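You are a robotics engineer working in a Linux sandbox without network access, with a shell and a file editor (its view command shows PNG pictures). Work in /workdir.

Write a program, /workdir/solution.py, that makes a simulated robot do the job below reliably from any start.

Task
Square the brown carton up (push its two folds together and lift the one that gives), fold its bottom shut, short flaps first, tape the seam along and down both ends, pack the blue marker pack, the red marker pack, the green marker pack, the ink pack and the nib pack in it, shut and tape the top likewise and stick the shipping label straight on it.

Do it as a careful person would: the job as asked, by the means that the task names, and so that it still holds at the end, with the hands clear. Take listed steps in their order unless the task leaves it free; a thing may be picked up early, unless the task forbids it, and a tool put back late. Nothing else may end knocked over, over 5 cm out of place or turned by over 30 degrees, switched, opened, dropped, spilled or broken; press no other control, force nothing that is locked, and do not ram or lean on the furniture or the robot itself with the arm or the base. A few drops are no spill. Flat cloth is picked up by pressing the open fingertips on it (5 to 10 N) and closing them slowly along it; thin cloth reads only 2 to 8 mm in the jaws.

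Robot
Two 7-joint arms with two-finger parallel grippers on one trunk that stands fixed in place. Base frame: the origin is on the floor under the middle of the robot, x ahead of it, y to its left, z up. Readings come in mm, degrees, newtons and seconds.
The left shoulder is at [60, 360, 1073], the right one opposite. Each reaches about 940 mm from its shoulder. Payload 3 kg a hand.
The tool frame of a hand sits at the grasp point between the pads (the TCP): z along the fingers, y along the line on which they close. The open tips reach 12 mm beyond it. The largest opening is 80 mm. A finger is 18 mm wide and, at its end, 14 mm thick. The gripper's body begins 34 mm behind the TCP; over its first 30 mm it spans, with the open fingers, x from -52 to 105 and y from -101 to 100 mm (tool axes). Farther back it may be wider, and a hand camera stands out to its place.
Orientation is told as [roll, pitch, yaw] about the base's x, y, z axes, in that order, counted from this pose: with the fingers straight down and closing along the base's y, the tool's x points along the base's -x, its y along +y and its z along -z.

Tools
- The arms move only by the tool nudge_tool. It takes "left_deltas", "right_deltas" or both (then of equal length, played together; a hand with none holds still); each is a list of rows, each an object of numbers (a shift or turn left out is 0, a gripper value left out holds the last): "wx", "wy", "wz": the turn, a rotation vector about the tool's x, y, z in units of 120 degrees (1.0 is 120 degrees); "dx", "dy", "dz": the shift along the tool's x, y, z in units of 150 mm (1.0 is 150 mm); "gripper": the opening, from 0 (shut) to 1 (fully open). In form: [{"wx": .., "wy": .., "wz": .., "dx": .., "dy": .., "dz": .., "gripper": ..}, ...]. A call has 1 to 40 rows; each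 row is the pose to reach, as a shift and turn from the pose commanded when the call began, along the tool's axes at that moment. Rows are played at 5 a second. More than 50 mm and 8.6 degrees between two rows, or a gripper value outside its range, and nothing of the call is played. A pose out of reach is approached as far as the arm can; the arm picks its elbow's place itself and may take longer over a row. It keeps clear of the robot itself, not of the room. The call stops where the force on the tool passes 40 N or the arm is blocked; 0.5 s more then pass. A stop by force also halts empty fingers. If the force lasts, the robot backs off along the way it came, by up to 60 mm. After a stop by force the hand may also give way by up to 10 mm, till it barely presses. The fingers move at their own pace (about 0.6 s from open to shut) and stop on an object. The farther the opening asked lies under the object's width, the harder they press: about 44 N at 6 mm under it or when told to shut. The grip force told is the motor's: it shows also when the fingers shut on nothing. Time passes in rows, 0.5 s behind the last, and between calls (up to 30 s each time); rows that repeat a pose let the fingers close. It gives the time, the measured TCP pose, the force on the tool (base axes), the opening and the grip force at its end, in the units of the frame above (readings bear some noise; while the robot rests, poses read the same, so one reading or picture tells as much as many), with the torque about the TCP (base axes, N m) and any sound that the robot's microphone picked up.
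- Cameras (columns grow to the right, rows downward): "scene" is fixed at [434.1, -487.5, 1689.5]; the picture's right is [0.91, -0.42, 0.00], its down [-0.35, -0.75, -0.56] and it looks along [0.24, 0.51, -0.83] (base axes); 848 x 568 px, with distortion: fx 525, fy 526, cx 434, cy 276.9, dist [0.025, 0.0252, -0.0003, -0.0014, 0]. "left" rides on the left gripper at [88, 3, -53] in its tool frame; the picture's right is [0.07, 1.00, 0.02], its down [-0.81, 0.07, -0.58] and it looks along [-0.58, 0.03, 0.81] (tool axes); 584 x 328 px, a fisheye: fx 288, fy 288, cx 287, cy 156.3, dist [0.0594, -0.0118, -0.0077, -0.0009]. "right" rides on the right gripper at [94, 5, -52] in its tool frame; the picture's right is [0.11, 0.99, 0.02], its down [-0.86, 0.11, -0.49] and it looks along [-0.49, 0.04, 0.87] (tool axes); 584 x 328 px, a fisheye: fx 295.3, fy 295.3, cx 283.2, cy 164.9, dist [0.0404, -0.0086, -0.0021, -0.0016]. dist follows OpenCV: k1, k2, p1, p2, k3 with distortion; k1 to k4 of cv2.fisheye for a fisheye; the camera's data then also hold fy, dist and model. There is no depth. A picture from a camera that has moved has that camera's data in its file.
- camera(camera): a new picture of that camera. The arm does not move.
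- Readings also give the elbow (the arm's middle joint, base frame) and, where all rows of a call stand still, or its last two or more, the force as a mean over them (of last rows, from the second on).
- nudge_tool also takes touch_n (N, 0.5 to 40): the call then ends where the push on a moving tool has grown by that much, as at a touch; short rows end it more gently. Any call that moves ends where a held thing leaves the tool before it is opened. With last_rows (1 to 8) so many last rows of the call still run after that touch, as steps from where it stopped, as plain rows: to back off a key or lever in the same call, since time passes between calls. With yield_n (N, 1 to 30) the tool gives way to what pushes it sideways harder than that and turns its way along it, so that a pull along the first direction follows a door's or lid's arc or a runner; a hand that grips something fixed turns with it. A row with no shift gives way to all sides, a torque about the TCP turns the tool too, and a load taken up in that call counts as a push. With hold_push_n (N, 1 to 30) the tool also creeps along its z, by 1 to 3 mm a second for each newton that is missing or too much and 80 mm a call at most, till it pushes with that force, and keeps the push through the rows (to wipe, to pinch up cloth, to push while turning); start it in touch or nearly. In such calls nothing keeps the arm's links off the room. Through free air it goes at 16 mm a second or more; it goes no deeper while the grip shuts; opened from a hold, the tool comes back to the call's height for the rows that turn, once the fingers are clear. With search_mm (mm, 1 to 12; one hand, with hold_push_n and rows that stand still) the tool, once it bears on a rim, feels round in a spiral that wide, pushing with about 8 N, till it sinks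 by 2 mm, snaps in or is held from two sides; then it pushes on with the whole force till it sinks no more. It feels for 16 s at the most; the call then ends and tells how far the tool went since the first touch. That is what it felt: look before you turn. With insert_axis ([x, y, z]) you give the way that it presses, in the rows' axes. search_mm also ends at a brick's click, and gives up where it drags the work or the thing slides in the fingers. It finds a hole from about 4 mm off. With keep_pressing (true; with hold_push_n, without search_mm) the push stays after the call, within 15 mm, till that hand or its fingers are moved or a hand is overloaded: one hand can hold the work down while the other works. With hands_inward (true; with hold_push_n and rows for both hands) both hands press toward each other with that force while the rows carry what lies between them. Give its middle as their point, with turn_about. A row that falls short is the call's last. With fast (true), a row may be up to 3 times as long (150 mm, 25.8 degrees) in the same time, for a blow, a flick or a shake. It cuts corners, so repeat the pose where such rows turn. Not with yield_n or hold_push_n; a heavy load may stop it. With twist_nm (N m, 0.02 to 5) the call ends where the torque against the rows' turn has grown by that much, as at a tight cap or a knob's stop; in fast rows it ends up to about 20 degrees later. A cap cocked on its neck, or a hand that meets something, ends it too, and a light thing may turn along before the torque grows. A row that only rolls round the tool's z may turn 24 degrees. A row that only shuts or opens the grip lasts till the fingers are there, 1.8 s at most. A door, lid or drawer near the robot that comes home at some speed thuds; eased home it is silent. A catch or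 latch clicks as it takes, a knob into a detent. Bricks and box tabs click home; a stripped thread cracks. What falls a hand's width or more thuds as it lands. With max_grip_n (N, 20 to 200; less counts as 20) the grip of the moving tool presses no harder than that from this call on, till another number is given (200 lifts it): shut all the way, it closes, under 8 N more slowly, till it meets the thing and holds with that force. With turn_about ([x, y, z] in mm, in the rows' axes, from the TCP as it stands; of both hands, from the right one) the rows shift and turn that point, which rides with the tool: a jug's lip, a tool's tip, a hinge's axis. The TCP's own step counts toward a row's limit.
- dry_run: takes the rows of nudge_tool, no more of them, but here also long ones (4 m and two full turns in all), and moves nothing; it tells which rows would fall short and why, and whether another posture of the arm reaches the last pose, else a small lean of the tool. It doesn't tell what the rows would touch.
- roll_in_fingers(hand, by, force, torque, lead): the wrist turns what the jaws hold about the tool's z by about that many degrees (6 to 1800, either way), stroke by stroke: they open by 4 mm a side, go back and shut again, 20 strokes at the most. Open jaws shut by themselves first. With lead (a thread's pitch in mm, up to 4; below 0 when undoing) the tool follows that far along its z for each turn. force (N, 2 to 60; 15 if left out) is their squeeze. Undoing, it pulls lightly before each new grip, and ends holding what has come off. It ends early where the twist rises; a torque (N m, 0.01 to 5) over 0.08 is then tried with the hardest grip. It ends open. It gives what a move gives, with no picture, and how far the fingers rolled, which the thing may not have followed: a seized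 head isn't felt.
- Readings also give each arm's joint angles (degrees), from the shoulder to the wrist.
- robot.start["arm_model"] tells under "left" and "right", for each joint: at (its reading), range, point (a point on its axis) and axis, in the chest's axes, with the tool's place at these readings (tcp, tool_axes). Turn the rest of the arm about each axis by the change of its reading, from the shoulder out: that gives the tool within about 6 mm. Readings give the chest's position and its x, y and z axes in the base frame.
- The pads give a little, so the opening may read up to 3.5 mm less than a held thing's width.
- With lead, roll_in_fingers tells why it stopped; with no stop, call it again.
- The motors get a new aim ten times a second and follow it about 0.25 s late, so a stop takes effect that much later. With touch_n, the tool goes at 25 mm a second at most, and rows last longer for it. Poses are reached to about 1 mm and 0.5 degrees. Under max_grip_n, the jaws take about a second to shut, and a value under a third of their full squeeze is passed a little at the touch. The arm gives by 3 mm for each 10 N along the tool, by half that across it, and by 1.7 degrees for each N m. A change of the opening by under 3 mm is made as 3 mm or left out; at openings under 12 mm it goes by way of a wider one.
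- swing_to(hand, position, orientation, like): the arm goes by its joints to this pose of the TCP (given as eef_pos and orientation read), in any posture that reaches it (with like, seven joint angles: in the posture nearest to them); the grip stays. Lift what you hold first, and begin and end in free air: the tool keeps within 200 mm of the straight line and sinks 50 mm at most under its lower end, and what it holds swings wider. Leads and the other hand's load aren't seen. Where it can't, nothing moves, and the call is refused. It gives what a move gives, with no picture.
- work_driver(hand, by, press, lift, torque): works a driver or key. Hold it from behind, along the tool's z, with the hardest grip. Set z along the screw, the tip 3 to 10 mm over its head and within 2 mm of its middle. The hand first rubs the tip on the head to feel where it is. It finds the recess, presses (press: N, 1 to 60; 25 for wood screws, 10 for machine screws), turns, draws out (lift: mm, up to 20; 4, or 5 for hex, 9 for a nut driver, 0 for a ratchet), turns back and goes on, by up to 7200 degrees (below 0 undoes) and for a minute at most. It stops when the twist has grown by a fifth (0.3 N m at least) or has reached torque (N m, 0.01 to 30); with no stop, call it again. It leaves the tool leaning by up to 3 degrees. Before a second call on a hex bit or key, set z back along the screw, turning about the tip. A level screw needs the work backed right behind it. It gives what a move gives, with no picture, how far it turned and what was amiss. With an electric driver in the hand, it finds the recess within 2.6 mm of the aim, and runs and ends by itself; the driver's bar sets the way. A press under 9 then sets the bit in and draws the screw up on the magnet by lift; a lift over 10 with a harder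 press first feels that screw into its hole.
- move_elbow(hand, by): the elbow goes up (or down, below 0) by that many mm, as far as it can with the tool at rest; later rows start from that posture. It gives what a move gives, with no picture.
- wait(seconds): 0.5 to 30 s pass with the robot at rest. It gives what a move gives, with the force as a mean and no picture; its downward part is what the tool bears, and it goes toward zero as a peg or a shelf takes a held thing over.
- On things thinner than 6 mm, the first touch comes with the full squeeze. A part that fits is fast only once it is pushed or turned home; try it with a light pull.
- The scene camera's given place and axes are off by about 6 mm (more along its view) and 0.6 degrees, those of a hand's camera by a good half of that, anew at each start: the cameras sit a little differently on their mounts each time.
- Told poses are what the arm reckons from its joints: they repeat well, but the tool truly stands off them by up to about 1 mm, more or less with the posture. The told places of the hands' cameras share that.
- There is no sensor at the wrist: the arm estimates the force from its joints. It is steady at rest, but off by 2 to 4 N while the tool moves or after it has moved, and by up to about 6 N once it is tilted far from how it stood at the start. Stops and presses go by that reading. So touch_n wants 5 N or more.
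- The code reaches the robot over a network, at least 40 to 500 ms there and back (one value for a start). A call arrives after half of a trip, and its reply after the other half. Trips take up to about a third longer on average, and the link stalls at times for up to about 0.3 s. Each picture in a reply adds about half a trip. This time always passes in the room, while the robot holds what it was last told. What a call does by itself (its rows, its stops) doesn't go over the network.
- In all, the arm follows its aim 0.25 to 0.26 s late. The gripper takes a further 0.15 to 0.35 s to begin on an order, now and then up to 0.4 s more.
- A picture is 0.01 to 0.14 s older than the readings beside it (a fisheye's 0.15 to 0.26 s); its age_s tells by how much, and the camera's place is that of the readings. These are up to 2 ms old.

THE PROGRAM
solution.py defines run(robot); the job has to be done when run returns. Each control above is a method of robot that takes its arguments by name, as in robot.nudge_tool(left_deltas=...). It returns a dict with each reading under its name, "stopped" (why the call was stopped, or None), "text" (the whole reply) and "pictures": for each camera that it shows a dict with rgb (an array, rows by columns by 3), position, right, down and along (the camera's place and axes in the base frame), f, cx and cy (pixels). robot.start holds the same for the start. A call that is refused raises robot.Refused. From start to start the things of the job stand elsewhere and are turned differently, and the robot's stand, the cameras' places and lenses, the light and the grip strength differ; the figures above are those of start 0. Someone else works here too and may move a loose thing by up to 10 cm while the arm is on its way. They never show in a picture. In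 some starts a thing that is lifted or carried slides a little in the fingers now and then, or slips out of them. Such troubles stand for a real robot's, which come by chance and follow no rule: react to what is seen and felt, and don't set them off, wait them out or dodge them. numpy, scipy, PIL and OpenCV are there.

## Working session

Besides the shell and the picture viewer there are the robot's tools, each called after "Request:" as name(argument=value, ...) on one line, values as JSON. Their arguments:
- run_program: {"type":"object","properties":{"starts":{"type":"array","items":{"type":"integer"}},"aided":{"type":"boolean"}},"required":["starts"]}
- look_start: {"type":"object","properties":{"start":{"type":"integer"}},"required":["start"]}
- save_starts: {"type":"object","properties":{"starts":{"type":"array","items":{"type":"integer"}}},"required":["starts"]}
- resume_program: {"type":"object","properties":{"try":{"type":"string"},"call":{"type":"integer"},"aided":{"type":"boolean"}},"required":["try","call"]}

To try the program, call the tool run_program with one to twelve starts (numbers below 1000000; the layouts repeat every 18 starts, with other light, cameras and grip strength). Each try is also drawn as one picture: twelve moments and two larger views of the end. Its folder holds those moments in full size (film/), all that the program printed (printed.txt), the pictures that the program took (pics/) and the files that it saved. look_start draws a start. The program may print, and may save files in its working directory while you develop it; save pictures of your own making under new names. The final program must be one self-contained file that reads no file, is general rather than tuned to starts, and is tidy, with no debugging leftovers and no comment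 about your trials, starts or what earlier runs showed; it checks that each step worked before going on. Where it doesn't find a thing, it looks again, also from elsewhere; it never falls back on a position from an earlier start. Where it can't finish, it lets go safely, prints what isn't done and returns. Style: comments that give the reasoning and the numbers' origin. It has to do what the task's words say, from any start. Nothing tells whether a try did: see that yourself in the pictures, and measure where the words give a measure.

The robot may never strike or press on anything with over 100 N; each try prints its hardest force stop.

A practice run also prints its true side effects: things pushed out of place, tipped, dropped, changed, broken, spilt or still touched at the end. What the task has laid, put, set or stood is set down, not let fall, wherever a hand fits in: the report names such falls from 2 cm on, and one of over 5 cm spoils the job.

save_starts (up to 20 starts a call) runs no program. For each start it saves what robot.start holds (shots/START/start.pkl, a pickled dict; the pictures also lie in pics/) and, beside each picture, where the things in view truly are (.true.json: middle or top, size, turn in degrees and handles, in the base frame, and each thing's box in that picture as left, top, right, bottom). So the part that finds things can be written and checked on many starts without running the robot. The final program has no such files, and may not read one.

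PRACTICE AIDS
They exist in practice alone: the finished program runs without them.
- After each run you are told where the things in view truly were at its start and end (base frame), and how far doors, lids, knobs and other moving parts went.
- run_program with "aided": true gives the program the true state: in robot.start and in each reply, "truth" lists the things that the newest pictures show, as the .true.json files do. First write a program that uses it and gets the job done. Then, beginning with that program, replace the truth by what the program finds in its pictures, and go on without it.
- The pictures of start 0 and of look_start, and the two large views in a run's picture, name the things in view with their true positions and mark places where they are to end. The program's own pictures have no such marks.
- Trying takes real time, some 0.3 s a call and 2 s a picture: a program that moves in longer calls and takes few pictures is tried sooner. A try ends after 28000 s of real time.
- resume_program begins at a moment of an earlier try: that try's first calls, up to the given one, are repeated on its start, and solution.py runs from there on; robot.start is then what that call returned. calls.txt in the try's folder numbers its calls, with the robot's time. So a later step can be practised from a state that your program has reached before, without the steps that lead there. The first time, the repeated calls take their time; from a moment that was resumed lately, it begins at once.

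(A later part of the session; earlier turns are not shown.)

Request:
resume_program(try="122_start250", call=572, aided=true)

```text
start 250: the program ran to its end; ended at 1381 s after 108 calls; force stops 0; side effects: none; picture: runs/129_start250/film.png
truly, at the start (base frame, mm): brown carton middle [708.0, 71.0, 745.0], turned -94.0 degrees; marker pack middle [623.0, 334.0, 755.0], turned -76.0 degrees; brown carton inside top [663.0, 74.0, 822.0], turned -94.0 degrees; marker pack middle [702.0, 348.0, 755.0], turned -85.0 degrees; marker pack middle [805.0, 325.0, 755.0], turned -84.0 degrees; ink pack middle [871.0, 333.0, 764.0], turned -82.0 degrees; nib pack middle [890.0, 216.0, 764.0], turned -73.0 degrees; shipping label middle [793.0, -410.0, 819.0], turned -92.0 degrees; brown carton right bottom flap middle [611.0, -108.0, 748.0], turned to -0.0 degrees (shut 90.0, open 0.0); brown carton back bottom flap middle [609.0, -73.0, 754.0], turned to 0.0 degrees (shut 90.0, open 0.0); brown carton back wall middle [698.0, -79.0, 754.0], turned to 178.0 degrees (shut 90.0, open 0.0); red tape gun middle [702.0, -266.0, 773.0], turned 3.0 degrees; brown carton front bottom flap middle [619.0, 77.0, 745.0], turned to 0.0 degrees (shut 90.0, open 0.0); brown carton back top flap middle [787.0, -84.0, 754.0], turned to 0.0 degrees (shut 90.0, open 0.0); brown carton left bottom flap middle [625.0, 111.0, 752.0], turned to 0.0 degrees (shut 90.0, open 0.0); brown carton left wall middle [710.0, 106.0, 752.0], turned to 2.0 degrees (shut 90.0, open 0.0)
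truly, at the end (base frame, mm): brown carton middle [649.0, -100.0, 796.0], turned 165.0 degrees; shipping label middle [793.0, -410.0, 819.0], turned -92.0 degrees; red tape gun middle [716.0, -268.0, 773.0], turned 3.0 degrees; brown carton front top flap middle [659.0, -63.0, 846.0], turned to 90.2 degrees (shut 90.0, open 0.0); label feeder middle [819.0, -411.0, 781.0], turned -92.0 degrees; brown carton right top flap middle [598.0, -6.0, 843.0], turned to 90.0 degrees (shut 90.0, open 0.0); brown carton left top flap middle [740.0, -46.0, 843.0], turned to 90.0 degrees (shut 90.0, open 0.0); brown carton back top flap middle [680.0, 11.0, 846.0], turned to 90.3 degrees (shut 90.0, open 0.0); brown carton right wall middle [562.0, 4.0, 796.0], turned to 89.8 degrees (shut 90.0, open 0.0); brown carton left wall middle [777.0, -56.0, 796.0], turned to 89.8 degrees (shut 90.0, open 0.0)
truly, parts that move: brown carton right bottom flap turns from 90 (shut) to 0 (open) degrees: -0 at the start, -0 to 89.7 on the way, 89.7 at the end; brown carton back bottom flap turns from 90 (shut) to 0 (open) degrees: 0 at the start, 0 to 90 on the way, 90 at the end; brown carton back wall turns from 90 (shut) to 0 (open) degrees: 178 at the start, 90.1 to 178 on the way, 90.2 at the end; brown carton front bottom flap turns from 90 (shut) to 0 (open) degrees: 0 at the start, 0 to 0 on the way, 0 at the end; brown carton back top flap turns from 90 (shut) to 0 (open) degrees: 0 at the start, 0 to 90.3 on the way, 90.3 at the end; brown carton left bottom flap turns from 90 (shut) to 0 (open) degrees: 0 at the start, 0 to 0 on the way, 0 at the end; brown carton left wall turns from 90 (shut) to 0 (open) degrees: 2 at the start, 2 to 89.9 on the way, 89.8 at the end; brown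 carton right top flap turns from 90 (shut) to 0 (open) degrees: 89.6 at the start, 86.5 to 90 on the way, 90 at the end
```

```bash
cd /workdir; cat runs/129_start250/log.txt | cut -c1-170; dev/t.sh 129.250 572 584; sed -n '/def take_gun/,/def roll/p;/def put_gun/,/def return_gun/p' dev/src/50_job.py
```

```text
== end call=569 t=0 real=0 lab[220,-339,74,13,0,73,74] c=[648,-100,796],165,90 bt=89 ft=89 lt=90 lw=90 rb=90 rt=90 rw=90
slip 92
== attempt 0 587
  box: [670,-25,-16] moved [2,1,-1] [50,50] m0.9 err [0.8,1.1,3.0,-0.7] bt=45 bw ft=46 lt=87 rt=86 rw  n[26,-30,49,-10,0,69]
  tape gun: [711,-268,3] m0.89 find err [-0.8,-1.3,1.0,-0.4]
  box: [671,-26,-16] moved [1,-1,0] [93,94] m0.91 err [0.5,-0.3,3.0,-1.2] bt bw ft lt rt rw 
OK 670
  tape gun: [715,-269,2] m0.91 find err [-1.3,-0.9,1.0,-0.5]
True
573 carry_gun:1396 R[843,-77,296] e[0.4,-0.2,-0.2] F[-4,-2,1] g22.1
574 travel:867 L[593,-5,255] e[0.5,0.5,-2.7] F[0,0,0] g29.4
575 travel:873 L[450,400,335] swing e[0.0,0.4,0.0] F[-1,0,1] t2.9
576 travel:878 L[450,400,335] e[-0.4,0.4,0.1] F[-1,0,1] g80.0
578 carry_gun:1396 R[591,-289,347] e[-0.4,0.0,-3.8] F[-2,1,-6] g22.1!!  heard: snap
580 put_gun:1489 R[567,-290,31] e[4.7,-1.1,-0.8] F[-2,2,4] g22.1
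581 put_gun:1490 R[567,-290,31] e[4.5,-1.1,-0.4] F[0,0,-4] g56.0
582 put_gun:1491 R[567,-290,131] e[2.4,-1.1,-4.5] F[-1,2,-4] g56.0
583 let_go:890 R[567,-290,131] e[2.5,-1.1,-4.6] F[-1,2,-4] g64.0
584 let_go:891 R[560,-291,181] e[2.5,-0.8,-4.4] F[0,1,-2] g64.0
    def take_gun(self):
        self.find_box()
        self.fetch_gun()
        gun = self.clear_gun(gun_rise)
        self.grip_gun(gun @ GUN_GRIP)
        self.gun_slip = 0.0
        self.arms.move({'right': gun_rise(gun)}, step=30, settle=1)

    def carry_gun(self, *stops):
        """Through free air. Half way through a turn the wrist is farther out than at either end."""
        legs = itertools.pairwise((self.arms.aim['right'], *stops))
        way = [drawn_in('right', blend(*leg, share)) for leg in legs for share in (0.25, 0.5, 0.75, 1)]
        self.arms.move({'right': way}, step=30, turn=7)

    def see_slip(self):
        """The handle runs back out of the hand's own picture. If its end shows, the gun has slid that far.
        The camera looks at the end from behind, so the outline is that of the handle's far face."""
        if not self.arms.holds('right'):
            raise Setback('the tape gun has slipped out of the fingers')
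        handle = apply(self.arms.pose('right') @ inv(GUN_GRIP), sheet(range(-154, -40), (-21, -17, -13), 15))
        gone = np.flatnonzero(from_above([self.eyes.shoot('right', self.table)], 'red', handle).max(0) < -0.5)
        if len(gone) > 5:
            self.gun_slip = gone.max()
        return self.gun_slip

    def with_slip(self, pose):
        """The hand's pose that makes up for how far the gun has slid."""
        return pose @ inv(GUN_GRIP) @ at(-self.gun_slip) @ GUN_GRIP

    def roll(self, *stops, step=4, twist=0):
    def put_gun(self):
        """From wherever the taping ended: up off the carton, aside, and down as it was taken up."""
        now, way = self.arms.aim['right'], gun_rise(self.where['tape gun'])[::-1]
        along = place(inv(self.box) @ now)[0]
        clear = at(*self.box[:3, 0] * np.clip(along, -15, 15)) @ now
        with contextlib.suppress(Setback):  # the taping may have ended at a joint's stop
            self.carry_gun(clear)
        self.rest('left')
        clear = at(z=max(0, self.table + self.hinge + 240 + self.see_slip() - place(now)[2])) @ clear
        aside = at(*-200 * self.box[:3, 1]) @ clear, self.with_slip(self.box @ GUN_ASIDE)
        self.carry_gun(clear, *aside, self.with_slip(way[0]))
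        self.see_slip()
        self.arms.move({'right': [self.with_slip(pose) for pose in way]}, step=15, settle=2)
        self.arms.grip('right', 56)
        self.arms.move({'right': at(z=100) @ self.arms.aim['right']})

    def return_gun(self):
```

```bash
cd /workdir/dev; python3 build.py; python3 smoke.py | tail -3; awk 'length>120{print FILENAME": "FNR}' src/*.py; python3 build.py final; cp ../solution.py final_run130.py; rm -rf src_130; cp -r src src_130; python3 -m pyflakes ../solution.py 2>&1 | head; grep -n "open(\|pickle\|truth" ../solution.py; wc -l ../solution.py
```

```text
== end call=640 t=0 real=22
python3.13: No module named pyflakes
1738 ../solution.py
```

Request:
run_program(starts=[254,255,256,257,258,259,260,261,262,263,264,265])

```text
start 254: the program ran to its end; ended at 1542 s after 750 calls; force stops 0; side effects: none; picture: runs/130_start254/film.png
truly, at the start (base frame, mm): brown carton middle [675.0, 171.0, 733.0], turned -99.0 degrees; marker pack middle [580.0, 375.0, 742.0], turned -95.0 degrees; brown carton inside top [631.0, 177.0, 810.0], turned -99.0 degrees; marker pack middle [666.0, 399.0, 742.0], turned -91.0 degrees; marker pack middle [743.0, 391.0, 742.0], turned -98.0 degrees; ink pack middle [826.0, 455.0, 751.0], turned -98.0 degrees; nib pack middle [887.0, 314.0, 751.0], turned -62.0 degrees; shipping label middle [828.0, -337.0, 807.0], turned -87.0 degrees; brown carton back wall middle [652.0, 22.0, 742.0], turned to 178.0 degrees (shut 90.0, open 0.0); brown carton back bottom flap middle [564.0, 36.0, 742.0], turned to 0.0 degrees (shut 90.0, open 0.0); brown carton back top flap middle [740.0, 9.0, 742.0], turned to 0.0 degrees (shut 90.0, open 0.0); red tape gun middle [743.0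, -207.0, 760.0], turned 15.0 degrees; brown carton front bottom flap middle [587.0, 184.0, 733.0], turned to 0.0 degrees (shut 90.0, open 0.0); brown carton left bottom flap middle [597.0, 218.0, 740.0], turned to 0.0 degrees (shut 90.0, open 0.0); brown carton front top flap middle [763.0, 157.0, 733.0], turned to 0.0 degrees (shut 90.0, open 0.0); brown carton left wall middle [681.0, 205.0, 740.0], turned to 2.0 degrees (shut 90.0, open 0.0)
truly, at the end (base frame, mm): brown carton middle [660.0, -49.0, 784.0], turned 165.0 degrees; shipping label middle [670.0, -9.0, 836.0], turned -106.0 degrees
truly, parts that move: brown carton back wall turns from 90 (shut) to 0 (open) degrees: 178 at the start, 45 to 178 on the way, 90.1 at the end; brown carton back bottom flap turns from 90 (shut) to 0 (open) degrees: 0 at the start, -2.3 to 90.3 on the way, 90 at the end; brown carton back top flap turns from 90 (shut) to 0 (open) degrees: 0 at the start, -103.8 to 90.3 on the way, 90.2 at the end; brown carton front bottom flap turns from 90 (shut) to 0 (open) degrees: 0 at the start, -0.3 to 90.3 on the way, 90 at the end; brown carton left bottom flap turns from 90 (shut) to 0 (open) degrees: 0 at the start, 0 to 109.1 on the way, 89.7 at the end; brown carton front top flap turns from 90 (shut) to 0 (open) degrees: 0 at the start, -101.2 to 90.3 on the way, 90.2 at the end; brown carton left wall turns from 90 (shut) to 0 (open) degrees: 2 at the start, 2 to 135 on the way, 89.9 at the end; brown carton left top flap turns from 90 (shut) to 0 (open) degrees: 0 at the start, -5.8 to 101.5 on the way, 89.9 at the end
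packing the blue marker pack: the arm stopped (stopped (left hand): the held thing left the tool; the commanded pose is now the measured one)
packing the red marker pack: the arm stopped (stopped in row 5 (left hand): the held thing left the tool; the commanded pose is now the measured one)
packing the red marker pack: the arm stopped (stopped in row 6 (left hand): the held thing left the tool; the commanded pose is now the measured one)
packing the green marker pack: the arm stopped (stopped in row 3 (left hand): the held thing left the tool; the commanded pose is now the measured one)

start 255: the program ran to its end; ended at 1343 s after 734 calls; force stops 0; side effects: none; picture: runs/130_start255/film.png
truly, at the start (base frame, mm): brown carton middle [716.0, 184.0, 734.0], turned -79.0 degrees; marker pack middle [692.0, 416.0, 743.0], turned 86.0 degrees; brown carton inside top [672.0, 175.0, 811.0], turned -79.0 degrees; marker pack middle [795.0, 394.0, 743.0], turned 87.0 degrees; marker pack middle [594.0, 438.0, 743.0], turned -84.0 degrees; ink pack middle [865.0, 401.0, 751.0], turned 88.0 degrees; nib pack middle [723.0, 552.0, 751.0], turned 121.0 degrees; shipping label middle [790.0, -374.0, 807.0], turned -77.0 degrees; brown carton back bottom flap middle [659.0, 19.0, 743.0], turned to 0.0 degrees (shut 90.0, open 0.0); brown carton left bottom flap middle [626.0, 201.0, 740.0], turned to 0.0 degrees (shut 90.0, open 0.0); brown carton front bottom flap middle [629.0, 166.0, 734.0], turned to 0.0 degrees (shut 90.0, open 0.0); brown carton back wall middle [746.0, 37.0, 743.0], turned to 178.0 degrees (shut 90.0, open 0.0); brown carton left wall middle [709.0, 218.0, 740.0], turned to 2.0 degrees (shut 90.0, open 0.0)
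truly, at the end (base frame, mm): brown carton middle [661.0, -23.0, 785.0], turned 165.0 degrees; shipping label middle [672.0, 20.0, 837.0], turned -105.0 degrees; brown carton right top flap middle [609.0, 71.0, 831.0], turned to 89.9 degrees (shut 90.0, open 0.0)
truly, parts that move: brown carton back bottom flap turns from 90 (shut) to 0 (open) degrees: 0 at the start, -2.3 to 90.3 on the way, 90 at the end; brown carton left bottom flap turns from 90 (shut) to 0 (open) degrees: 0 at the start, 0 to 109 on the way, 89.7 at the end; brown carton front bottom flap turns from 90 (shut) to 0 (open) degrees: 0 at the start, -0.8 to 90.3 on the way, 90 at the end; brown carton back wall turns from 90 (shut) to 0 (open) degrees: 178 at the start, 45 to 178 on the way, 90.1 at the end; brown carton left wall turns from 90 (shut) to 0 (open) degrees: 2 at the start, 2 to 135 on the way, 89.9 at the end; brown carton left top flap turns from 90 (shut) to 0 (open) degrees: 0 at the start, -5.7 to 101.3 on the way, 89.9 at the end; brown carton front top flap turns from 90 (shut) to 0 (open) degrees: 0 at the start, -101.2 to 90.3 on the way, 90.2 at the end; brown carton right bottom flap turns from 90 (shut) to 0 (open) degrees: -0 at the start, -0 to 106.6 on the way, 89.7 at the end
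packing the blue marker pack: the arm stopped (stopped in row 6 (left hand): the held thing left the tool; the commanded pose is now the measured one)
packing the nib pack: the arm stopped (stopped (left hand): the held thing left the tool; the commanded pose is now the measured one)

start 256: the program ran to its end; ended at 1569 s after 786 calls; force stops 0; side effects: none; picture: runs/130_start256/film.png
truly, at the start (base frame, mm): brown carton middle [697.0, 52.0, 742.0], turned -89.0 degrees; marker pack middle [607.0, 320.0, 751.0], turned -87.0 degrees; brown carton inside top [652.0, 51.0, 818.0], turned -89.0 degrees; marker pack middle [704.0, 295.0, 751.0], turned -83.0 degrees; marker pack middle [810.0, 298.0, 751.0], turned -82.0 degrees; ink pack middle [891.0, 334.0, 760.0], turned -71.0 degrees; nib pack middle [883.0, 190.0, 760.0], turned -96.0 degrees; shipping label middle [764.0, -461.0, 815.0], turned -95.0 degrees; brown carton back bottom flap middle [611.0, -100.0, 751.0], turned to 0.0 degrees (shut 90.0, open 0.0); brown carton right bottom flap middle [616.0, -135.0, 744.0], turned to -0.0 degrees (shut 90.0, open 0.0); brown carton back wall middle [700.0, -98.0, 751.0], turned to 178.0 degrees (shut 90.0, open 0.0); red tape gun middle [710.0, -317.0, 769.0], turned 1.0 degrees; brown carton back top flap middle [789.0, -96.0, 751.0], turned to 0.0 degrees (shut 90.0, open 0.0); brown carton front bottom flap middle [608.0, 50.0, 742.0], turned to 0.0 degrees (shut 90.0, open 0.0); brown carton left bottom flap middle [611.0, 85.0, 748.0], turned to 0.0 degrees (shut 90.0, open 0.0); brown carton left wall middle [696.0, 87.0, 748.0], turned to 2.0 degrees (shut 90.0, open 0.0)
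truly, at the end (base frame, mm): brown carton middle [651.0, -131.0, 792.0], turned 165.0 degrees; shipping label middle [662.0, -90.0, 845.0], turned -106.0 degrees; red tape gun middle [721.0, -316.0, 769.0], turned 1.0 degrees; brown carton front top flap middle [661.0, -94.0, 843.0], turned to 90.2 degrees (shut 90.0, open 0.0)
truly, parts that move: brown carton back bottom flap turns from 90 (shut) to 0 (open) degrees: 0 at the start, -2.2 to 90.3 on the way, 90 at the end; brown carton right bottom flap turns from 90 (shut) to 0 (open) degrees: -0 at the start, -0 to 107.7 on the way, 89.7 at the end; brown carton back wall turns from 90 (shut) to 0 (open) degrees: 178 at the start, 45 to 178 on the way, 90.1 at the end; brown carton back top flap turns from 90 (shut) to 0 (open) degrees: 0 at the start, -103.3 to 90.3 on the way, 90.2 at the end; brown carton front bottom flap turns from 90 (shut) to 0 (open) degrees: 0 at the start, -0.6 to 90.3 on the way, 90 at the end; brown carton left bottom flap turns from 90 (shut) to 0 (open) degrees: 0 at the start, 0 to 106.5 on the way, 89.7 at the end; brown carton left wall turns from 90 (shut) to 0 (open) degrees: 2 at the start, 2 to 135 on the way, 89.9 at the end; brown carton left top flap turns from 90 (shut) to 0 (open) degrees: 0 at the start, -5.8 to 102.8 on the way, 89.9 at the end
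taping the bottom: the arm stopped (stopped in row 23 (right hand): the held thing left the tool; the commanded pose is now the measured one)

start 257: the program ran to its end; ended at 923 s after 498 calls; force stops 0; side effects: order pack was dropped, not set down; marker pack was let fall 3 cm into its place; marker pack was let fall 2 cm into its place; marker pack was let fall 9 cm into its place; picture: runs/130_start257/film.png
truly, at the start (base frame, mm): brown carton middle [690.0, 107.0, 749.0], turned -98.0 degrees; marker pack middle [828.0, 333.0, 757.0], turned -93.0 degrees; brown carton inside top [645.0, 113.0, 825.0], turned -98.0 degrees; marker pack middle [618.0, 335.0, 757.0], turned -88.0 degrees; marker pack middle [745.0, 371.0, 757.0], turned -100.0 degrees; ink pack middle [923.0, 249.0, 766.0], turned -83.0 degrees; nib pack middle [921.0, 399.0, 766.0], turned -67.0 degrees; shipping label middle [695.0, -436.0, 822.0], turned -65.0 degrees; brown carton back bottom flap middle [581.0, -29.0, 758.0], turned to 0.0 degrees (shut 90.0, open 0.0); brown carton right bottom flap middle [579.0, -64.0, 751.0], turned to -0.0 degrees (shut 90.0, open 0.0); brown carton left bottom flap middle [611.0, 154.0, 755.0], turned to 0.0 degrees (shut 90.0, open 0.0); brown carton back wall middle [668.0, -41.0, 758.0], turned to 178.0 degrees (shut 90.0, open 0.0); brown carton front bottom flap middle [602.0, 120.0, 749.0], turned to 0.0 degrees (shut 90.0, open 0.0); brown carton left wall middle [695.0, 142.0, 755.0], turned to 2.0 degrees (shut 90.0, open 0.0); brown carton back top flap middle [756.0, -54.0, 758.0], turned to 0.0 degrees (shut 90.0, open 0.0); red tape gun middle [749.0, -257.0, 776.0], turned -29.0 degrees
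truly, at the end (base frame, mm): brown carton middle [577.0, -8.0, 800.0], turned 95.0 degrees; marker pack middle [688.0, -9.0, 765.0], turned 82.0 degrees; marker pack middle [619.0, 5.0, 765.0], turned 81.0 degrees; marker pack middle [781.0, 256.0, 772.0], turned -108.0 degrees; ink pack middle [923.0, 249.0, 766.0], turned -83.0 degrees; nib pack middle [921.0, 399.0, 766.0], turned -67.0 degrees; shipping label middle [695.0, -436.0, 822.0], turned -65.0 degrees; brown carton right top flap middle [644.0, 110.0, 884.0], turned to 0.3 degrees (shut 90.0, open 0.0); label feeder middle [718.0, -425.0, 784.0], turned -65.0 degrees; brown carton left top flap middle [664.0, -113.0, 884.0], turned to -0.4 degrees (shut 90.0, open 0.0); brown carton right wall middle [644.0, 110.0, 799.0], turned to 89.9 degrees (shut 90.0, open 0.0)
truly, parts that move: brown carton back bottom flap turns from 90 (shut) to 0 (open) degrees: 0 at the start, -2.3 to 90.1 on the way, 90 at the end; brown carton right bottom flap turns from 90 (shut) to 0 (open) degrees: -0 at the start, -0 to 107.6 on the way, 89.7 at the end; brown carton left bottom flap turns from 90 (shut) to 0 (open) degrees: 0 at the start, 0 to 106.7 on the way, 89.7 at the end; brown carton back wall turns from 90 (shut) to 0 (open) degrees: 178 at the start, 45 to 178 on the way, 90.1 at the end; brown carton front bottom flap turns from 90 (shut) to 0 (open) degrees: 0 at the start, -1 to 90 on the way, 89.9 at the end; brown carton left wall turns from 90 (shut) to 0 (open) degrees: 2 at the start, 2 to 135 on the way, 89.9 at the end; brown carton back top flap turns from 90 (shut) to 0 (open) degrees: 0 at the start, -103 to 1.3 on the way, -52.5 at the end; brown carton left top flap turns from 90 (shut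) to 0 (open) degrees: 0 at the start, -5.8 to 0.2 on the way, -0.4 at the end
packing the green marker pack: the arm stopped (stopped in row 5 (left hand): the held thing left the tool; the commanded pose is now the measured one)
packing the green marker pack: the green marker pack is not to be seen
packing the green marker pack: the green marker pack is not to be seen
packing the green marker pack: the green marker pack has been moved
packing the green marker pack: the green marker pack is not to be seen
packing the green marker pack: the green marker pack is not to be seen
not done: packing the green marker pack, packing the ink pack, packing the nib pack, folding the short top flaps, folding the long top flaps, turning the top seam to the robot, taping the top, sliding the tape gun to where it lay, laying the label on, pressing the label down, taking the hands away

start 258: the program ran to its end; ended at 1696 s after 770 calls; force stops 0; side effects: none; picture: runs/130_start258/film.png
truly, at the start (base frame, mm): brown carton middle [697.0, 68.0, 746.0], turned -93.0 degrees; marker pack middle [612.0, 304.0, 755.0], turned -94.0 degrees; brown carton inside top [652.0, 70.0, 822.0], turned -93.0 degrees; marker pack middle [799.0, 295.0, 755.0], turned -76.0 degrees; marker pack middle [705.0, 258.0, 755.0], turned -105.0 degrees; ink pack middle [911.0, 237.0, 764.0], turned -113.0 degrees; nib pack middle [862.0, 393.0, 764.0], turned -84.0 degrees; shipping label middle [869.0, -442.0, 819.0], turned -85.0 degrees; brown carton right bottom flap middle [603.0, -113.0, 748.0], turned to -0.0 degrees (shut 90.0, open 0.0); brown carton back bottom flap middle [601.0, -78.0, 755.0], turned to 0.0 degrees (shut 90.0, open 0.0); brown carton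 right wall middle [688.0, -117.0, 748.0], turned to 2.0 degrees (shut 90.0, open 0.0); brown carton back wall middle [690.0, -82.0, 755.0], turned to 178.0 degrees (shut 90.0, open 0.0); red tape gun middle [691.0, -283.0, 773.0], turned -8.0 degrees; brown carton front bottom flap middle [608.0, 72.0, 746.0], turned to 0.0 degrees (shut 90.0, open 0.0); brown carton right top flap middle [773.0, -121.0, 748.0], turned to -0.0 degrees (shut 90.0, open 0.0); brown carton back top flap middle [779.0, -86.0, 755.0], turned to 0.0 degrees (shut 90.0, open 0.0)
truly, at the end (base frame, mm): brown carton middle [650.0, -122.0, 796.0], turned 165.0 degrees; shipping label middle [659.0, -81.0, 849.0], turned -106.0 degrees; red tape gun middle [691.0, -284.0, 773.0], turned -9.0 degrees; brown carton front top flap middle [660.0, -85.0, 847.0], turned to 90.2 degrees (shut 90.0, open 0.0)
truly, parts that move: brown carton right bottom flap turns from 90 (shut) to 0 (open) degrees: -0 at the start, -0 to 108.4 on the way, 89.7 at the end; brown carton back bottom flap turns from 90 (shut) to 0 (open) degrees: 0 at the start, -2.4 to 90.3 on the way, 90 at the end; brown carton right wall turns from 90 (shut) to 0 (open) degrees: 2 at the start, 2 to 135 on the way, 89.9 at the end; brown carton back wall turns from 90 (shut) to 0 (open) degrees: 178 at the start, 45 to 178 on the way, 90.1 at the end; brown carton front bottom flap turns from 90 (shut) to 0 (open) degrees: 0 at the start, -0.7 to 90.3 on the way, 90 at the end; brown carton right top flap turns from 90 (shut) to 0 (open) degrees: -0 at the start, -0 to 103.1 on the way, 89.9 at the end; brown carton back top flap turns from 90 (shut) to 0 (open) degrees: 0 at the start, -104.8 to 90.3 on the way, 90.2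 at the end; brown carton left bottom flap turns from 90 (shut) to 0 (open) degrees: 0 at the start, 0 to 108.6 on the way, 89.7 at the end
packing the red marker pack: the arm stopped (stopped in row 6 (left hand): the force on the tool changed by as much as was asked; the commanded pose now lies on the row's line, as far along as the tool got)
packing the red marker pack: the arm stopped (stopped in row 6 (left hand): the held thing left the tool; the commanded pose is now the measured one)
packing the green marker pack: the arm stopped (stopped in row 5 (left hand): the held thing left the tool; the commanded pose is now the measured one)

start 259: the program ran to its end; ended at 1409 s after 737 calls; force stops 0; side effects: none; picture: runs/130_start259/film.png
truly, at the start (base frame, mm): brown carton middle [632.0, 143.0, 746.0], turned -90.0 degrees; marker pack middle [700.0, 346.0, 754.0], turned -96.0 degrees; brown carton inside top [588.0, 143.0, 823.0], turned -90.0 degrees; marker pack middle [783.0, 331.0, 754.0], turned 99.0 degrees; marker pack middle [598.0, 386.0, 754.0], turned 112.0 degrees; ink pack middle [895.0, 289.0, 763.0], turned -88.0 degrees; nib pack middle [840.0, 429.0, 763.0], turned -94.0 degrees; shipping label middle [726.0, -420.0, 819.0], turned -119.0 degrees; brown carton back wall middle [633.0, -7.0, 755.0], turned to 178.0 degrees (shut 90.0, open 0.0); brown carton back top flap middle [722.0, -7.0, 755.0], turned to 0.0 degrees (shut 90.0, open 0.0); brown carton back bottom flap middle [544.0, -8.0, 755.0], turned to 0.0 degrees (shut 90.0, open 0.0); red tape gun middle [774.0, -242.0, 773.0], turned -26.0 degrees; brown carton left bottom flap middle [547.0, 178.0, 752.0], turned to 0.0 degrees (shut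 90.0, open 0.0); brown carton front top flap middle [721.0, 143.0, 746.0], turned to 0.0 degrees (shut 90.0, open 0.0); brown carton front bottom flap middle [544.0, 142.0, 746.0], turned to 0.0 degrees (shut 90.0, open 0.0); brown carton left wall middle [632.0, 178.0, 752.0], turned to 2.0 degrees (shut 90.0, open 0.0)
truly, at the end (base frame, mm): brown carton middle [650.0, -43.0, 797.0], turned 165.0 degrees; shipping label middle [659.0, -1.0, 849.0], turned -105.0 degrees; label feeder middle [748.0, -433.0, 782.0], turned -119.0 degrees; brown carton right top flap middle [599.0, 50.0, 843.0], turned to 89.9 degrees (shut 90.0, open 0.0)
truly, parts that move: brown carton back wall turns from 90 (shut) to 0 (open) degrees: 178 at the start, 45 to 178 on the way, 90.2 at the end; brown carton back top flap turns from 90 (shut) to 0 (open) degrees: 0 at the start, -103.8 to 90.3 on the way, 90.2 at the end; brown carton back bottom flap turns from 90 (shut) to 0 (open) degrees: 0 at the start, -2.3 to 90.3 on the way, 90 at the end; brown carton left bottom flap turns from 90 (shut) to 0 (open) degrees: 0 at the start, 0 to 109 on the way, 89.7 at the end; brown carton front top flap turns from 90 (shut) to 0 (open) degrees: 0 at the start, -101.7 to 90.3 on the way, 90.2 at the end; brown carton front bottom flap turns from 90 (shut) to 0 (open) degrees: 0 at the start, -0.5 to 90.2 on the way, 90 at the end; brown carton left wall turns from 90 (shut) to 0 (open) degrees: 2 at the start, 2 to 135 on the way, 89.8 at the end; brown carton left top flap turns from 90 (shut) to 0 (open) degrees: 0 at the start, -5.8 to 101.6 on the way, 89.9 at the end
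taping the bottom: the arm stopped (stopped in row 8 (right hand): the held thing left the tool; the commanded pose is now the measured one)
packing the red marker pack: the arm stopped (stopped in row 6 (left hand): the held thing left the tool; the commanded pose is now the measured one)

start 260: the program ran to its end; ended at 1238 s after 654 calls; force stops 0; side effects: none; picture: runs/130_start260/film.png
truly, at the start (base frame, mm): brown carton middle [729.0, 205.0, 740.0], turned -95.0 degrees; marker pack middle [567.0, 442.0, 750.0], turned -90.0 degrees; brown carton inside top [685.0, 209.0, 817.0], turned -95.0 degrees; marker pack middle [650.0, 443.0, 750.0], turned -94.0 degrees; marker pack middle [728.0, 463.0, 750.0], turned -95.0 degrees; ink pack middle [863.0, 496.0, 758.0], turned -85.0 degrees; nib pack middle [883.0, 367.0, 758.0], turned -44.0 degrees; shipping label middle [859.0, -283.0, 814.0], turned -84.0 degrees; brown carton right bottom flap middle [628.0, 28.0, 743.0], turned to -0.0 degrees (shut 90.0, open 0.0); brown carton back bottom flap middle [627.0, 64.0, 750.0], turned to 0.0 degrees (shut 90.0, open 0.0); brown carton right wall middle [713.0, 21.0, 743.0], turned to 2.0 degrees (shut 90.0, open 0.0)
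truly, at the end (base frame, mm): brown carton middle [670.0, -20.0, 791.0], turned 165.0 degrees; shipping label middle [680.0, 21.0, 844.0], turned -105.0 degrees; brown carton right top flap middle [620.0, 73.0, 838.0], turned to 89.9 degrees (shut 90.0, open 0.0); brown carton right wall middle [583.0, 83.0, 791.0], turned to 89.8 degrees (shut 90.0, open 0.0)
truly, parts that move: brown carton right bottom flap turns from 90 (shut) to 0 (open) degrees: -0 at the start, -0 to 106 on the way, 89.7 at the end; brown carton back bottom flap turns from 90 (shut) to 0 (open) degrees: 0 at the start, -2.2 to 90.3 on the way, 90 at the end; brown carton right wall turns from 90 (shut) to 0 (open) degrees: 2 at the start, 2 to 135 on the way, 89.8 at the end; brown carton left bottom flap turns from 90 (shut) to 0 (open) degrees: 0 at the start, 0 to 110.6 on the way, 89.7 at the end; brown carton front bottom flap turns from 90 (shut) to 0 (open) degrees: 0 at the start, -0.5 to 90.3 on the way, 90 at the end; brown carton left wall turns from 90 (shut) to 0 (open) degrees: 2 at the start, 2 to 135 on the way, 89.8 at the end; brown carton left top flap turns from 90 (shut) to 0 (open) degrees: 0 at the start, -5.8 to 99.9 on the way, 89.9 at the end; brown carton front top flap turns from 90 (shut) to 0 (open) degrees: 0 at the start, -100.5 to 90.3 on the way, 90.2 at the end

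start 261: the program ran to its end; ended at 1297 s after 687 calls; force stops 0; side effects: none; picture: runs/130_start261/film.png
truly, at the start (base frame, mm): brown carton middle [740.0, 90.0, 752.0], turned -98.0 degrees; marker pack middle [784.0, 337.0, 761.0], turned 95.0 degrees; brown carton inside top [696.0, 96.0, 828.0], turned -98.0 degrees; marker pack middle [607.0, 333.0, 761.0], turned 88.0 degrees; marker pack middle [701.0, 336.0, 761.0], turned -83.0 degrees; ink pack middle [881.0, 258.0, 770.0], turned -89.0 degrees; nib pack middle [921.0, 356.0, 770.0], turned -112.0 degrees; shipping label middle [777.0, -445.0, 825.0], turned -103.0 degrees; brown carton back wall middle [720.0, -58.0, 761.0], turned to 178.0 degrees (shut 90.0, open 0.0); brown carton back bottom flap middle [632.0, -46.0, 761.0], turned to 0.0 degrees (shut 90.0, open 0.0); red tape gun middle [739.0, -280.0, 779.0], turned 22.0 degrees; brown carton back top flap middle [808.0, -70.0, 761.0], turned to 0.0 degrees (shut 90.0, open 0.0); brown carton front bottom flap middle [652.0, 102.0, 752.0], turned to 0.0 degrees (shut 90.0, open 0.0); brown carton left wall middle [745.0, 125.0, 758.0], turned to 2.0 degrees (shut 90.0, open 0.0); brown carton front top flap middle [828.0, 78.0, 752.0], turned to 0.0 degrees (shut 90.0, open 0.0); brown carton left bottom flap middle [660.0, 136.0, 758.0], turned to 0.0 degrees (shut 90.0, open 0.0)
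truly, at the end (base frame, mm): brown carton middle [659.0, -101.0, 802.0], turned 164.0 degrees; shipping label middle [670.0, -60.0, 855.0], turned -106.0 degrees
truly, parts that move: brown carton back wall turns from 90 (shut) to 0 (open) degrees: 178 at the start, 45 to 178 on the way, 90.1 at the end; brown carton back bottom flap turns from 90 (shut) to 0 (open) degrees: 0 at the start, -2.3 to 90.1 on the way, 90 at the end; brown carton back top flap turns from 90 (shut) to 0 (open) degrees: 0 at the start, -104.4 to 90.3 on the way, 90.2 at the end; brown carton front bottom flap turns from 90 (shut) to 0 (open) degrees: 0 at the start, -1 to 90 on the way, 90 at the end; brown carton left wall turns from 90 (shut) to 0 (open) degrees: 2 at the start, 2 to 135 on the way, 89.9 at the end; brown carton front top flap turns from 90 (shut) to 0 (open) degrees: 0 at the start, -101.7 to 90.3 on the way, 90.2 at the end; brown carton left bottom flap turns from 90 (shut) to 0 (open) degrees: 0 at the start, 0 to 108.4 on the way, 89.7 at the end; brown carton left top flap turns from 90 (shut) to 0 (open) degrees: 0 at the start, -5.7 to 103.2 on the way, 89.9 at the end

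start 262: the program ran to its end; ended at 1442 s after 720 calls; force stops 0; side effects: none; picture: runs/130_start262/film.png
truly, at the start (base frame, mm): brown carton middle [673.0, 153.0, 732.0], turned -84.0 degrees; marker pack middle [665.0, 398.0, 742.0], turned -103.0 degrees; brown carton inside top [628.0, 149.0, 809.0], turned -84.0 degrees; marker pack middle [765.0, 377.0, 742.0], turned -108.0 degrees; marker pack middle [846.0, 228.0, 742.0], turned -100.0 degrees; ink pack middle [938.0, 300.0, 752.0], turned -54.0 degrees; nib pack middle [903.0, 444.0, 752.0], turned -56.0 degrees; shipping label middle [754.0, -399.0, 806.0], turned -61.0 degrees; brown carton back bottom flap middle [599.0, -5.0, 741.0], turned to 0.0 degrees (shut 90.0, open 0.0); brown carton back wall middle [688.0, 4.0, 741.0], turned to 178.0 degrees (shut 90.0, open 0.0); brown carton back top flap middle [776.0, 13.0, 741.0], turned to 0.0 degrees (shut 90.0, open 0.0); red tape gun middle [782.0, -206.0, 759.0], turned 2.0 degrees; brown carton front bottom flap middle [584.0, 144.0, 732.0], turned to 0.0 degrees (shut 90.0, open 0.0); brown carton left bottom flap middle [585.0, 180.0, 739.0], turned to 0.0 degrees (shut 90.0, open 0.0); brown carton left wall middle [669.0, 188.0, 739.0], turned to 2.0 degrees (shut 90.0, open 0.0); brown carton front top flap middle [761.0, 162.0, 732.0], turned to 0.0 degrees (shut 90.0, open 0.0)
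truly, at the end (base frame, mm): brown carton middle [671.0, -21.0, 783.0], turned 164.0 degrees; shipping label middle [680.0, 19.0, 835.0], turned -106.0 degrees; brown carton right top flap middle [621.0, 73.0, 830.0], turned to 89.9 degrees (shut 90.0, open 0.0)
truly, parts that move: brown carton back bottom flap turns from 90 (shut) to 0 (open) degrees: 0 at the start, -2.3 to 90.3 on the way, 90 at the end; brown carton back wall turns from 90 (shut) to 0 (open) degrees: 178 at the start, 45 to 178 on the way, 90.1 at the end; brown carton back top flap turns from 90 (shut) to 0 (open) degrees: 0 at the start, -103.3 to 90.3 on the way, 90.2 at the end; brown carton front bottom flap turns from 90 (shut) to 0 (open) degrees: 0 at the start, -0.6 to 90.3 on the way, 90 at the end; brown carton left bottom flap turns from 90 (shut) to 0 (open) degrees: 0 at the start, 0 to 106.8 on the way, 89.7 at the end; brown carton left wall turns from 90 (shut) to 0 (open) degrees: 2 at the start, 2 to 135 on the way, 89.9 at the end; brown carton front top flap turns from 90 (shut) to 0 (open) degrees: 0 at the start, -101.3 to 90.3 on the way, 90.2 at the end; brown carton left top flap turns from 90 (shut) to 0 (open) degrees: 0 at the start, -5.8 to 102.9 on the way, 89.9 at the end

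start 263: the program ran to its end; ended at 348 s after 205 calls; force stops 1, the hardest at 40 N; side effects: none; picture: runs/130_start263/film.png
truly, at the start (base frame, mm): brown carton middle [721.0, 151.0, 737.0], turned -91.0 degrees; marker pack middle [566.0, 394.0, 747.0], turned -75.0 degrees; brown carton inside top [676.0, 152.0, 814.0], turned -91.0 degrees; marker pack middle [656.0, 381.0, 747.0], turned -65.0 degrees; marker pack middle [742.0, 391.0, 747.0], turned -65.0 degrees; ink pack middle [817.0, 465.0, 756.0], turned -73.0 degrees; nib pack middle [842.0, 364.0, 756.0], turned -78.0 degrees; shipping label middle [829.0, -339.0, 811.0], turned -86.0 degrees; brown carton back bottom flap middle [629.0, 3.0, 746.0], turned to 0.0 degrees (shut 90.0, open 0.0); brown carton right bottom flap middle [632.0, -32.0, 740.0], turned to -0.0 degrees (shut 90.0, open 0.0); brown carton back wall middle [717.0, 1.0, 746.0], turned to 178.0 degrees (shut 90.0, open 0.0); brown carton front bottom flap middle [632.0, 153.0, 737.0], turned to 0.0 degrees (shut 90.0, open 0.0); brown carton left bottom flap middle [637.0, 188.0, 744.0], turned to 0.0 degrees (shut 90.0, open 0.0); red tape gun middle [719.0, -207.0, 765.0], turned 5.0 degrees; brown carton back top flap middle [806.0, -1.0, 746.0], turned to 0.0 degrees (shut 90.0, open 0.0); brown carton left wall middle [722.0, 186.0, 744.0], turned to 2.0 degrees (shut 90.0, open 0.0)
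truly, at the end (base frame, mm): brown carton middle [720.0, 149.0, 737.0], turned -102.0 degrees; marker pack middle [566.0, 394.0, 747.0], turned -75.0 degrees; brown carton inside top [676.0, 158.0, 814.0], turned -102.0 degrees; marker pack middle [656.0, 381.0, 747.0], turned -65.0 degrees; marker pack middle [742.0, 391.0, 747.0], turned -65.0 degrees; ink pack middle [817.0, 465.0, 756.0], turned -73.0 degrees; nib pack middle [842.0, 364.0, 756.0], turned -78.0 degrees; shipping label middle [829.0, -339.0, 811.0], turned -86.0 degrees; brown carton left bottom flap middle [644.0, 201.0, 744.0], turned to 0.0 degrees (shut 90.0, open 0.0)
truly, parts that move: brown carton back bottom flap turns from 90 (shut) to 0 (open) degrees: 0 at the start, 0 to 0 on the way, 0 at the end; brown carton right bottom flap turns from 90 (shut) to 0 (open) degrees: -0 at the start, -0 to -0 on the way, -0 at the end; brown carton back wall turns from 90 (shut) to 0 (open) degrees: 178 at the start, 178 to 178 on the way, 178 at the end; brown carton front bottom flap turns from 90 (shut) to 0 (open) degrees: 0 at the start, 0 to 0 on the way, 0 at the end; brown carton left bottom flap turns from 90 (shut) to 0 (open) degrees: 0 at the start, 0 to 0 on the way, 0 at the end; brown carton back top flap turns from 90 (shut) to 0 (open) degrees: 0 at the start, 0 to 0 on the way, 0 at the end; brown carton left wall turns from 90 (shut) to 0 (open) degrees: 2 at the start, 2 to 2 on the way, 2 at the end; brown carton left top flap turns from 90 (shut) to 0 (open) degrees: 0 at the start, 0 to 0 on the way, 0 at the end
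looking the table over: the nib pack is not to be seen
looking the table over: the nib pack is not to be seen
squaring the carton up: the flat carton is not to be seen
squaring the carton up: the flat carton is not to be seen
squaring the carton up: the flat carton is not to be seen
squaring the carton up: the arm stopped (stopped in row 5 (left hand): the force on the tool passed its limit at 40 N (the readings are from after the stop); the commanded pose is now the measured one)
squaring the carton up: the flat carton is not to be seen
squaring the carton up: the flat carton is not to be seen
not done: squaring the carton up, standing the carton up, folding the short bottom flaps, folding the long bottom flaps, turning the bottom seam to the robot, taping the bottom, tipping the carton, standing the carton on its bottom, folding the long top flaps out, packing the blue marker pack, packing the red marker pack, packing the green marker pack, packing the ink pack, packing the nib pack, folding the short top flaps, folding the long top flaps, turning the top seam to the robot, taping the top, sliding the tape gun to where it lay, laying the label on, pressing the label down, taking the hands away

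start 264: the program ran to its end; ended at 1319 s after 717 calls; force stops 0; side effects: none; picture: runs/130_start264/film.png
truly, at the start (base frame, mm): brown carton middle [661.0, 133.0, 746.0], turned -86.0 degrees; marker pack middle [753.0, 382.0, 756.0], turned 70.0 degrees; brown carton inside top [617.0, 130.0, 823.0], turned -86.0 degrees; marker pack middle [585.0, 426.0, 756.0], turned 69.0 degrees; marker pack middle [672.0, 425.0, 756.0], turned -99.0 degrees; ink pack middle [823.0, 225.0, 765.0], turned -84.0 degrees; nib pack middle [860.0, 462.0, 765.0], turned -77.0 degrees; shipping label middle [772.0, -357.0, 819.0], turned -113.0 degrees; brown carton back bottom flap middle [583.0, -23.0, 755.0], turned to 0.0 degrees (shut 90.0, open 0.0); brown carton right bottom flap middle [589.0, -57.0, 749.0], turned to -0.0 degrees (shut 90.0, open 0.0); brown carton back wall middle [672.0, -17.0, 755.0], turned to 178.0 degrees (shut 90.0, open 0.0); brown carton right wall middle [674.0, -52.0, 749.0], turned to 2.0 degrees (shut 90.0, open 0.0); brown carton front bottom flap middle [573.0, 127.0, 746.0], turned to 0.0 degrees (shut 90.0, open 0.0); brown carton left bottom flap middle [574.0, 162.0, 753.0], turned to 0.0 degrees (shut 90.0, open 0.0); red tape gun middle [711.0, -193.0, 773.0], turned 6.0 degrees; brown carton back top flap middle [760.0, -11.0, 755.0], turned to 0.0 degrees (shut 90.0, open 0.0)
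truly, at the end (base frame, mm): brown carton middle [650.0, -42.0, 797.0], turned 165.0 degrees; shipping label middle [662.0, -1.0, 849.0], turned -105.0 degrees; brown carton right top flap middle [599.0, 51.0, 844.0], turned to 89.9 degrees (shut 90.0, open 0.0)
truly, parts that move: brown carton back bottom flap turns from 90 (shut) to 0 (open) degrees: 0 at the start, -2.3 to 90.3 on the way, 90 at the end; brown carton right bottom flap turns from 90 (shut) to 0 (open) degrees: -0 at the start, -0 to 107.9 on the way, 89.7 at the end; brown carton back wall turns from 90 (shut) to 0 (open) degrees: 178 at the start, 45 to 178 on the way, 90.1 at the end; brown carton right wall turns from 90 (shut) to 0 (open) degrees: 2 at the start, 2 to 135 on the way, 89.9 at the end; brown carton front bottom flap turns from 90 (shut) to 0 (open) degrees: 0 at the start, -2.9 to 90.3 on the way, 90 at the end; brown carton left bottom flap turns from 90 (shut) to 0 (open) degrees: 0 at the start, 0 to 108.2 on the way, 89.7 at the end; brown carton back top flap turns from 90 (shut) to 0 (open) degrees: 0 at the start, -103.6 to 90.3 on the way, 90.2 at the end; brown carton left wall turns from 90 (shut) to 0 (open) degrees: 2 at the start, 2 to 135 on the way, 89.9 at the end
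packing the nib pack: the arm stopped (stopped in row 6 (left hand): the held thing left the tool; the commanded pose is now the measured one)
packing the nib pack: the fingers missed the nib pack

start 265: the program ran to its end; ended at 1196 s after 589 calls; force stops 0; side effects: marker pack was let fall 2 cm into its place; picture: runs/130_start265/film.png
truly, at the start (base frame, mm): brown carton middle [665.0, 104.0, 733.0], turned -71.0 degrees; marker pack middle [777.0, 362.0, 742.0], turned 91.0 degrees; brown carton inside top [623.0, 90.0, 810.0], turned -71.0 degrees; marker pack middle [700.0, 340.0, 742.0], turned -83.0 degrees; marker pack middle [622.0, 376.0, 742.0], turned 94.0 degrees; ink pack middle [941.0, 374.0, 750.0], turned -127.0 degrees; nib pack middle [845.0, 386.0, 750.0], turned -80.0 degrees; shipping label middle [762.0, -413.0, 807.0], turned -93.0 degrees; brown carton back bottom flap middle [629.0, -66.0, 742.0], turned to 0.0 degrees (shut 90.0, open 0.0); red tape gun middle [732.0, -240.0, 761.0], turned 41.0 degrees; brown carton back wall middle [713.0, -38.0, 742.0], turned to 178.0 degrees (shut 90.0, open 0.0); brown carton back top flap middle [797.0, -9.0, 742.0], turned to 0.0 degrees (shut 90.0, open 0.0); brown carton front bottom flap middle [581.0, 76.0, 733.0], turned to 0.0 degrees (shut 90.0, open 0.0); brown carton left bottom flap middle [573.0, 110.0, 740.0], turned to 0.0 degrees (shut 90.0, open 0.0); brown carton left wall middle [653.0, 138.0, 740.0], turned to 2.0 degrees (shut 90.0, open 0.0); brown carton front top flap middle [749.0, 133.0, 733.0], turned to 0.0 degrees (shut 90.0, open 0.0)
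truly, at the end (base frame, mm): brown carton middle [567.0, 31.0, 784.0], turned 90.0 degrees; marker pack middle [612.0, 40.0, 749.0], turned -104.0 degrees; marker pack middle [677.0, 30.0, 769.0], turned 78.0 degrees; ink pack middle [964.0, 316.0, 750.0], turned -126.0 degrees; nib pack middle [776.0, 347.0, 750.0], turned -90.0 degrees; shipping label middle [762.0, -413.0, 807.0], turned -93.0 degrees; brown carton right top flap middle [645.0, 143.0, 869.0], turned to 0.3 degrees (shut 90.0, open 0.0); brown carton left top flap middle [644.0, -81.0, 869.0], turned to -0.2 degrees (shut 90.0, open 0.0); brown carton right wall middle [645.0, 143.0, 784.0], turned to 89.8 degrees (shut 90.0, open 0.0); brown carton front top flap middle [537.0, 31.0, 858.0], turned to -52.0 degrees (shut 90.0, open 0.0)
truly, parts that move: brown carton back bottom flap turns from 90 (shut) to 0 (open) degrees: 0 at the start, -2.2 to 90.3 on the way, 90.1 at the end; brown carton back wall turns from 90 (shut) to 0 (open) degrees: 178 at the start, 45 to 178 on the way, 90.2 at the end; brown carton back top flap turns from 90 (shut) to 0 (open) degrees: 0 at the start, -105.2 to 1.5 on the way, -54.4 at the end; brown carton front bottom flap turns from 90 (shut) to 0 (open) degrees: 0 at the start, -1.7 to 90.3 on the way, 90.1 at the end; brown carton left bottom flap turns from 90 (shut) to 0 (open) degrees: 0 at the start, 0 to 108.9 on the way, 89.8 at the end; brown carton left wall turns from 90 (shut) to 0 (open) degrees: 2 at the start, 2 to 135 on the way, 89.8 at the end; brown carton front top flap turns from 90 (shut) to 0 (open) degrees: 0 at the start, -101.3 to 1.5 on the way, -52 at the end; brown carton left top flap turns from 90 (shut) to 0 (open) degrees: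 0 at the start, -5.8 to 0.3 on the way, -0.2 at the end
packing the ink pack: the fingers missed the ink pack
packing the ink pack: the arm stopped (stopped in row 6 (left hand): the force on the tool changed by as much as was asked; the commanded pose now lies on the row's line, as far along as the tool got)
packing the ink pack: the arm stopped (stopped in row 7 (left hand): the force on the tool changed by as much as was asked; the commanded pose now lies on the row's line, as far along as the tool got)
packing the ink pack: the arm stopped (stopped in row 6 (left hand): the force on the tool changed by as much as was asked; the commanded pose now lies on the row's line, as far along as the tool got)
packing the ink pack: the arm stopped (stopped in row 6 (left hand): the force on the tool changed by as much as was asked; the commanded pose now lies on the row's line, as far along as the tool got)
packing the ink pack: the arm stopped (stopped in row 7 (left hand): the force on the tool changed by as much as was asked; the commanded pose now lies on the row's line, as far along as the tool got)
not done: packing the ink pack, packing the nib pack, folding the short top flaps, folding the long top flaps, turning the top seam to the robot, taping the top, sliding the tape gun to where it lay, laying the label on, pressing the label down, taking the hands away
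```

Request:
save_starts(starts=[254,255,256,257,258,259,260,261,262,263,264,265])

```text
shots/254: start.pkl, pics/000_scene.true.json, pics/000_right.true.json, pics/000_left.true.json
shots/255: start.pkl, pics/000_scene.true.json, pics/000_right.true.json, pics/000_left.true.json
shots/256: start.pkl, pics/000_scene.true.json, pics/000_right.true.json, pics/000_left.true.json
shots/257: start.pkl, pics/000_scene.true.json, pics/000_right.true.json, pics/000_left.true.json
shots/258: start.pkl, pics/000_scene.true.json, pics/000_right.true.json, pics/000_left.true.json
shots/259: start.pkl, pics/000_scene.true.json, pics/000_right.true.json, pics/000_left.true.json
shots/260: start.pkl, pics/000_scene.true.json, pics/000_right.true.json, pics/000_left.true.json
shots/261: start.pkl, pics/000_scene.true.json, pics/000_right.true.json, pics/000_left.true.json
shots/262: start.pkl, pics/000_scene.true.json, pics/000_right.true.json, pics/000_left.true.json
shots/263: start.pkl, pics/000_scene.true.json, pics/000_right.true.json, pics/000_left.true.json
shots/264: start.pkl, pics/000_scene.true.json, pics/000_right.true.json, pics/000_left.true.json
shots/265: start.pkl, pics/000_scene.true.json, pics/000_right.true.json, pics/000_left.true.json
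```

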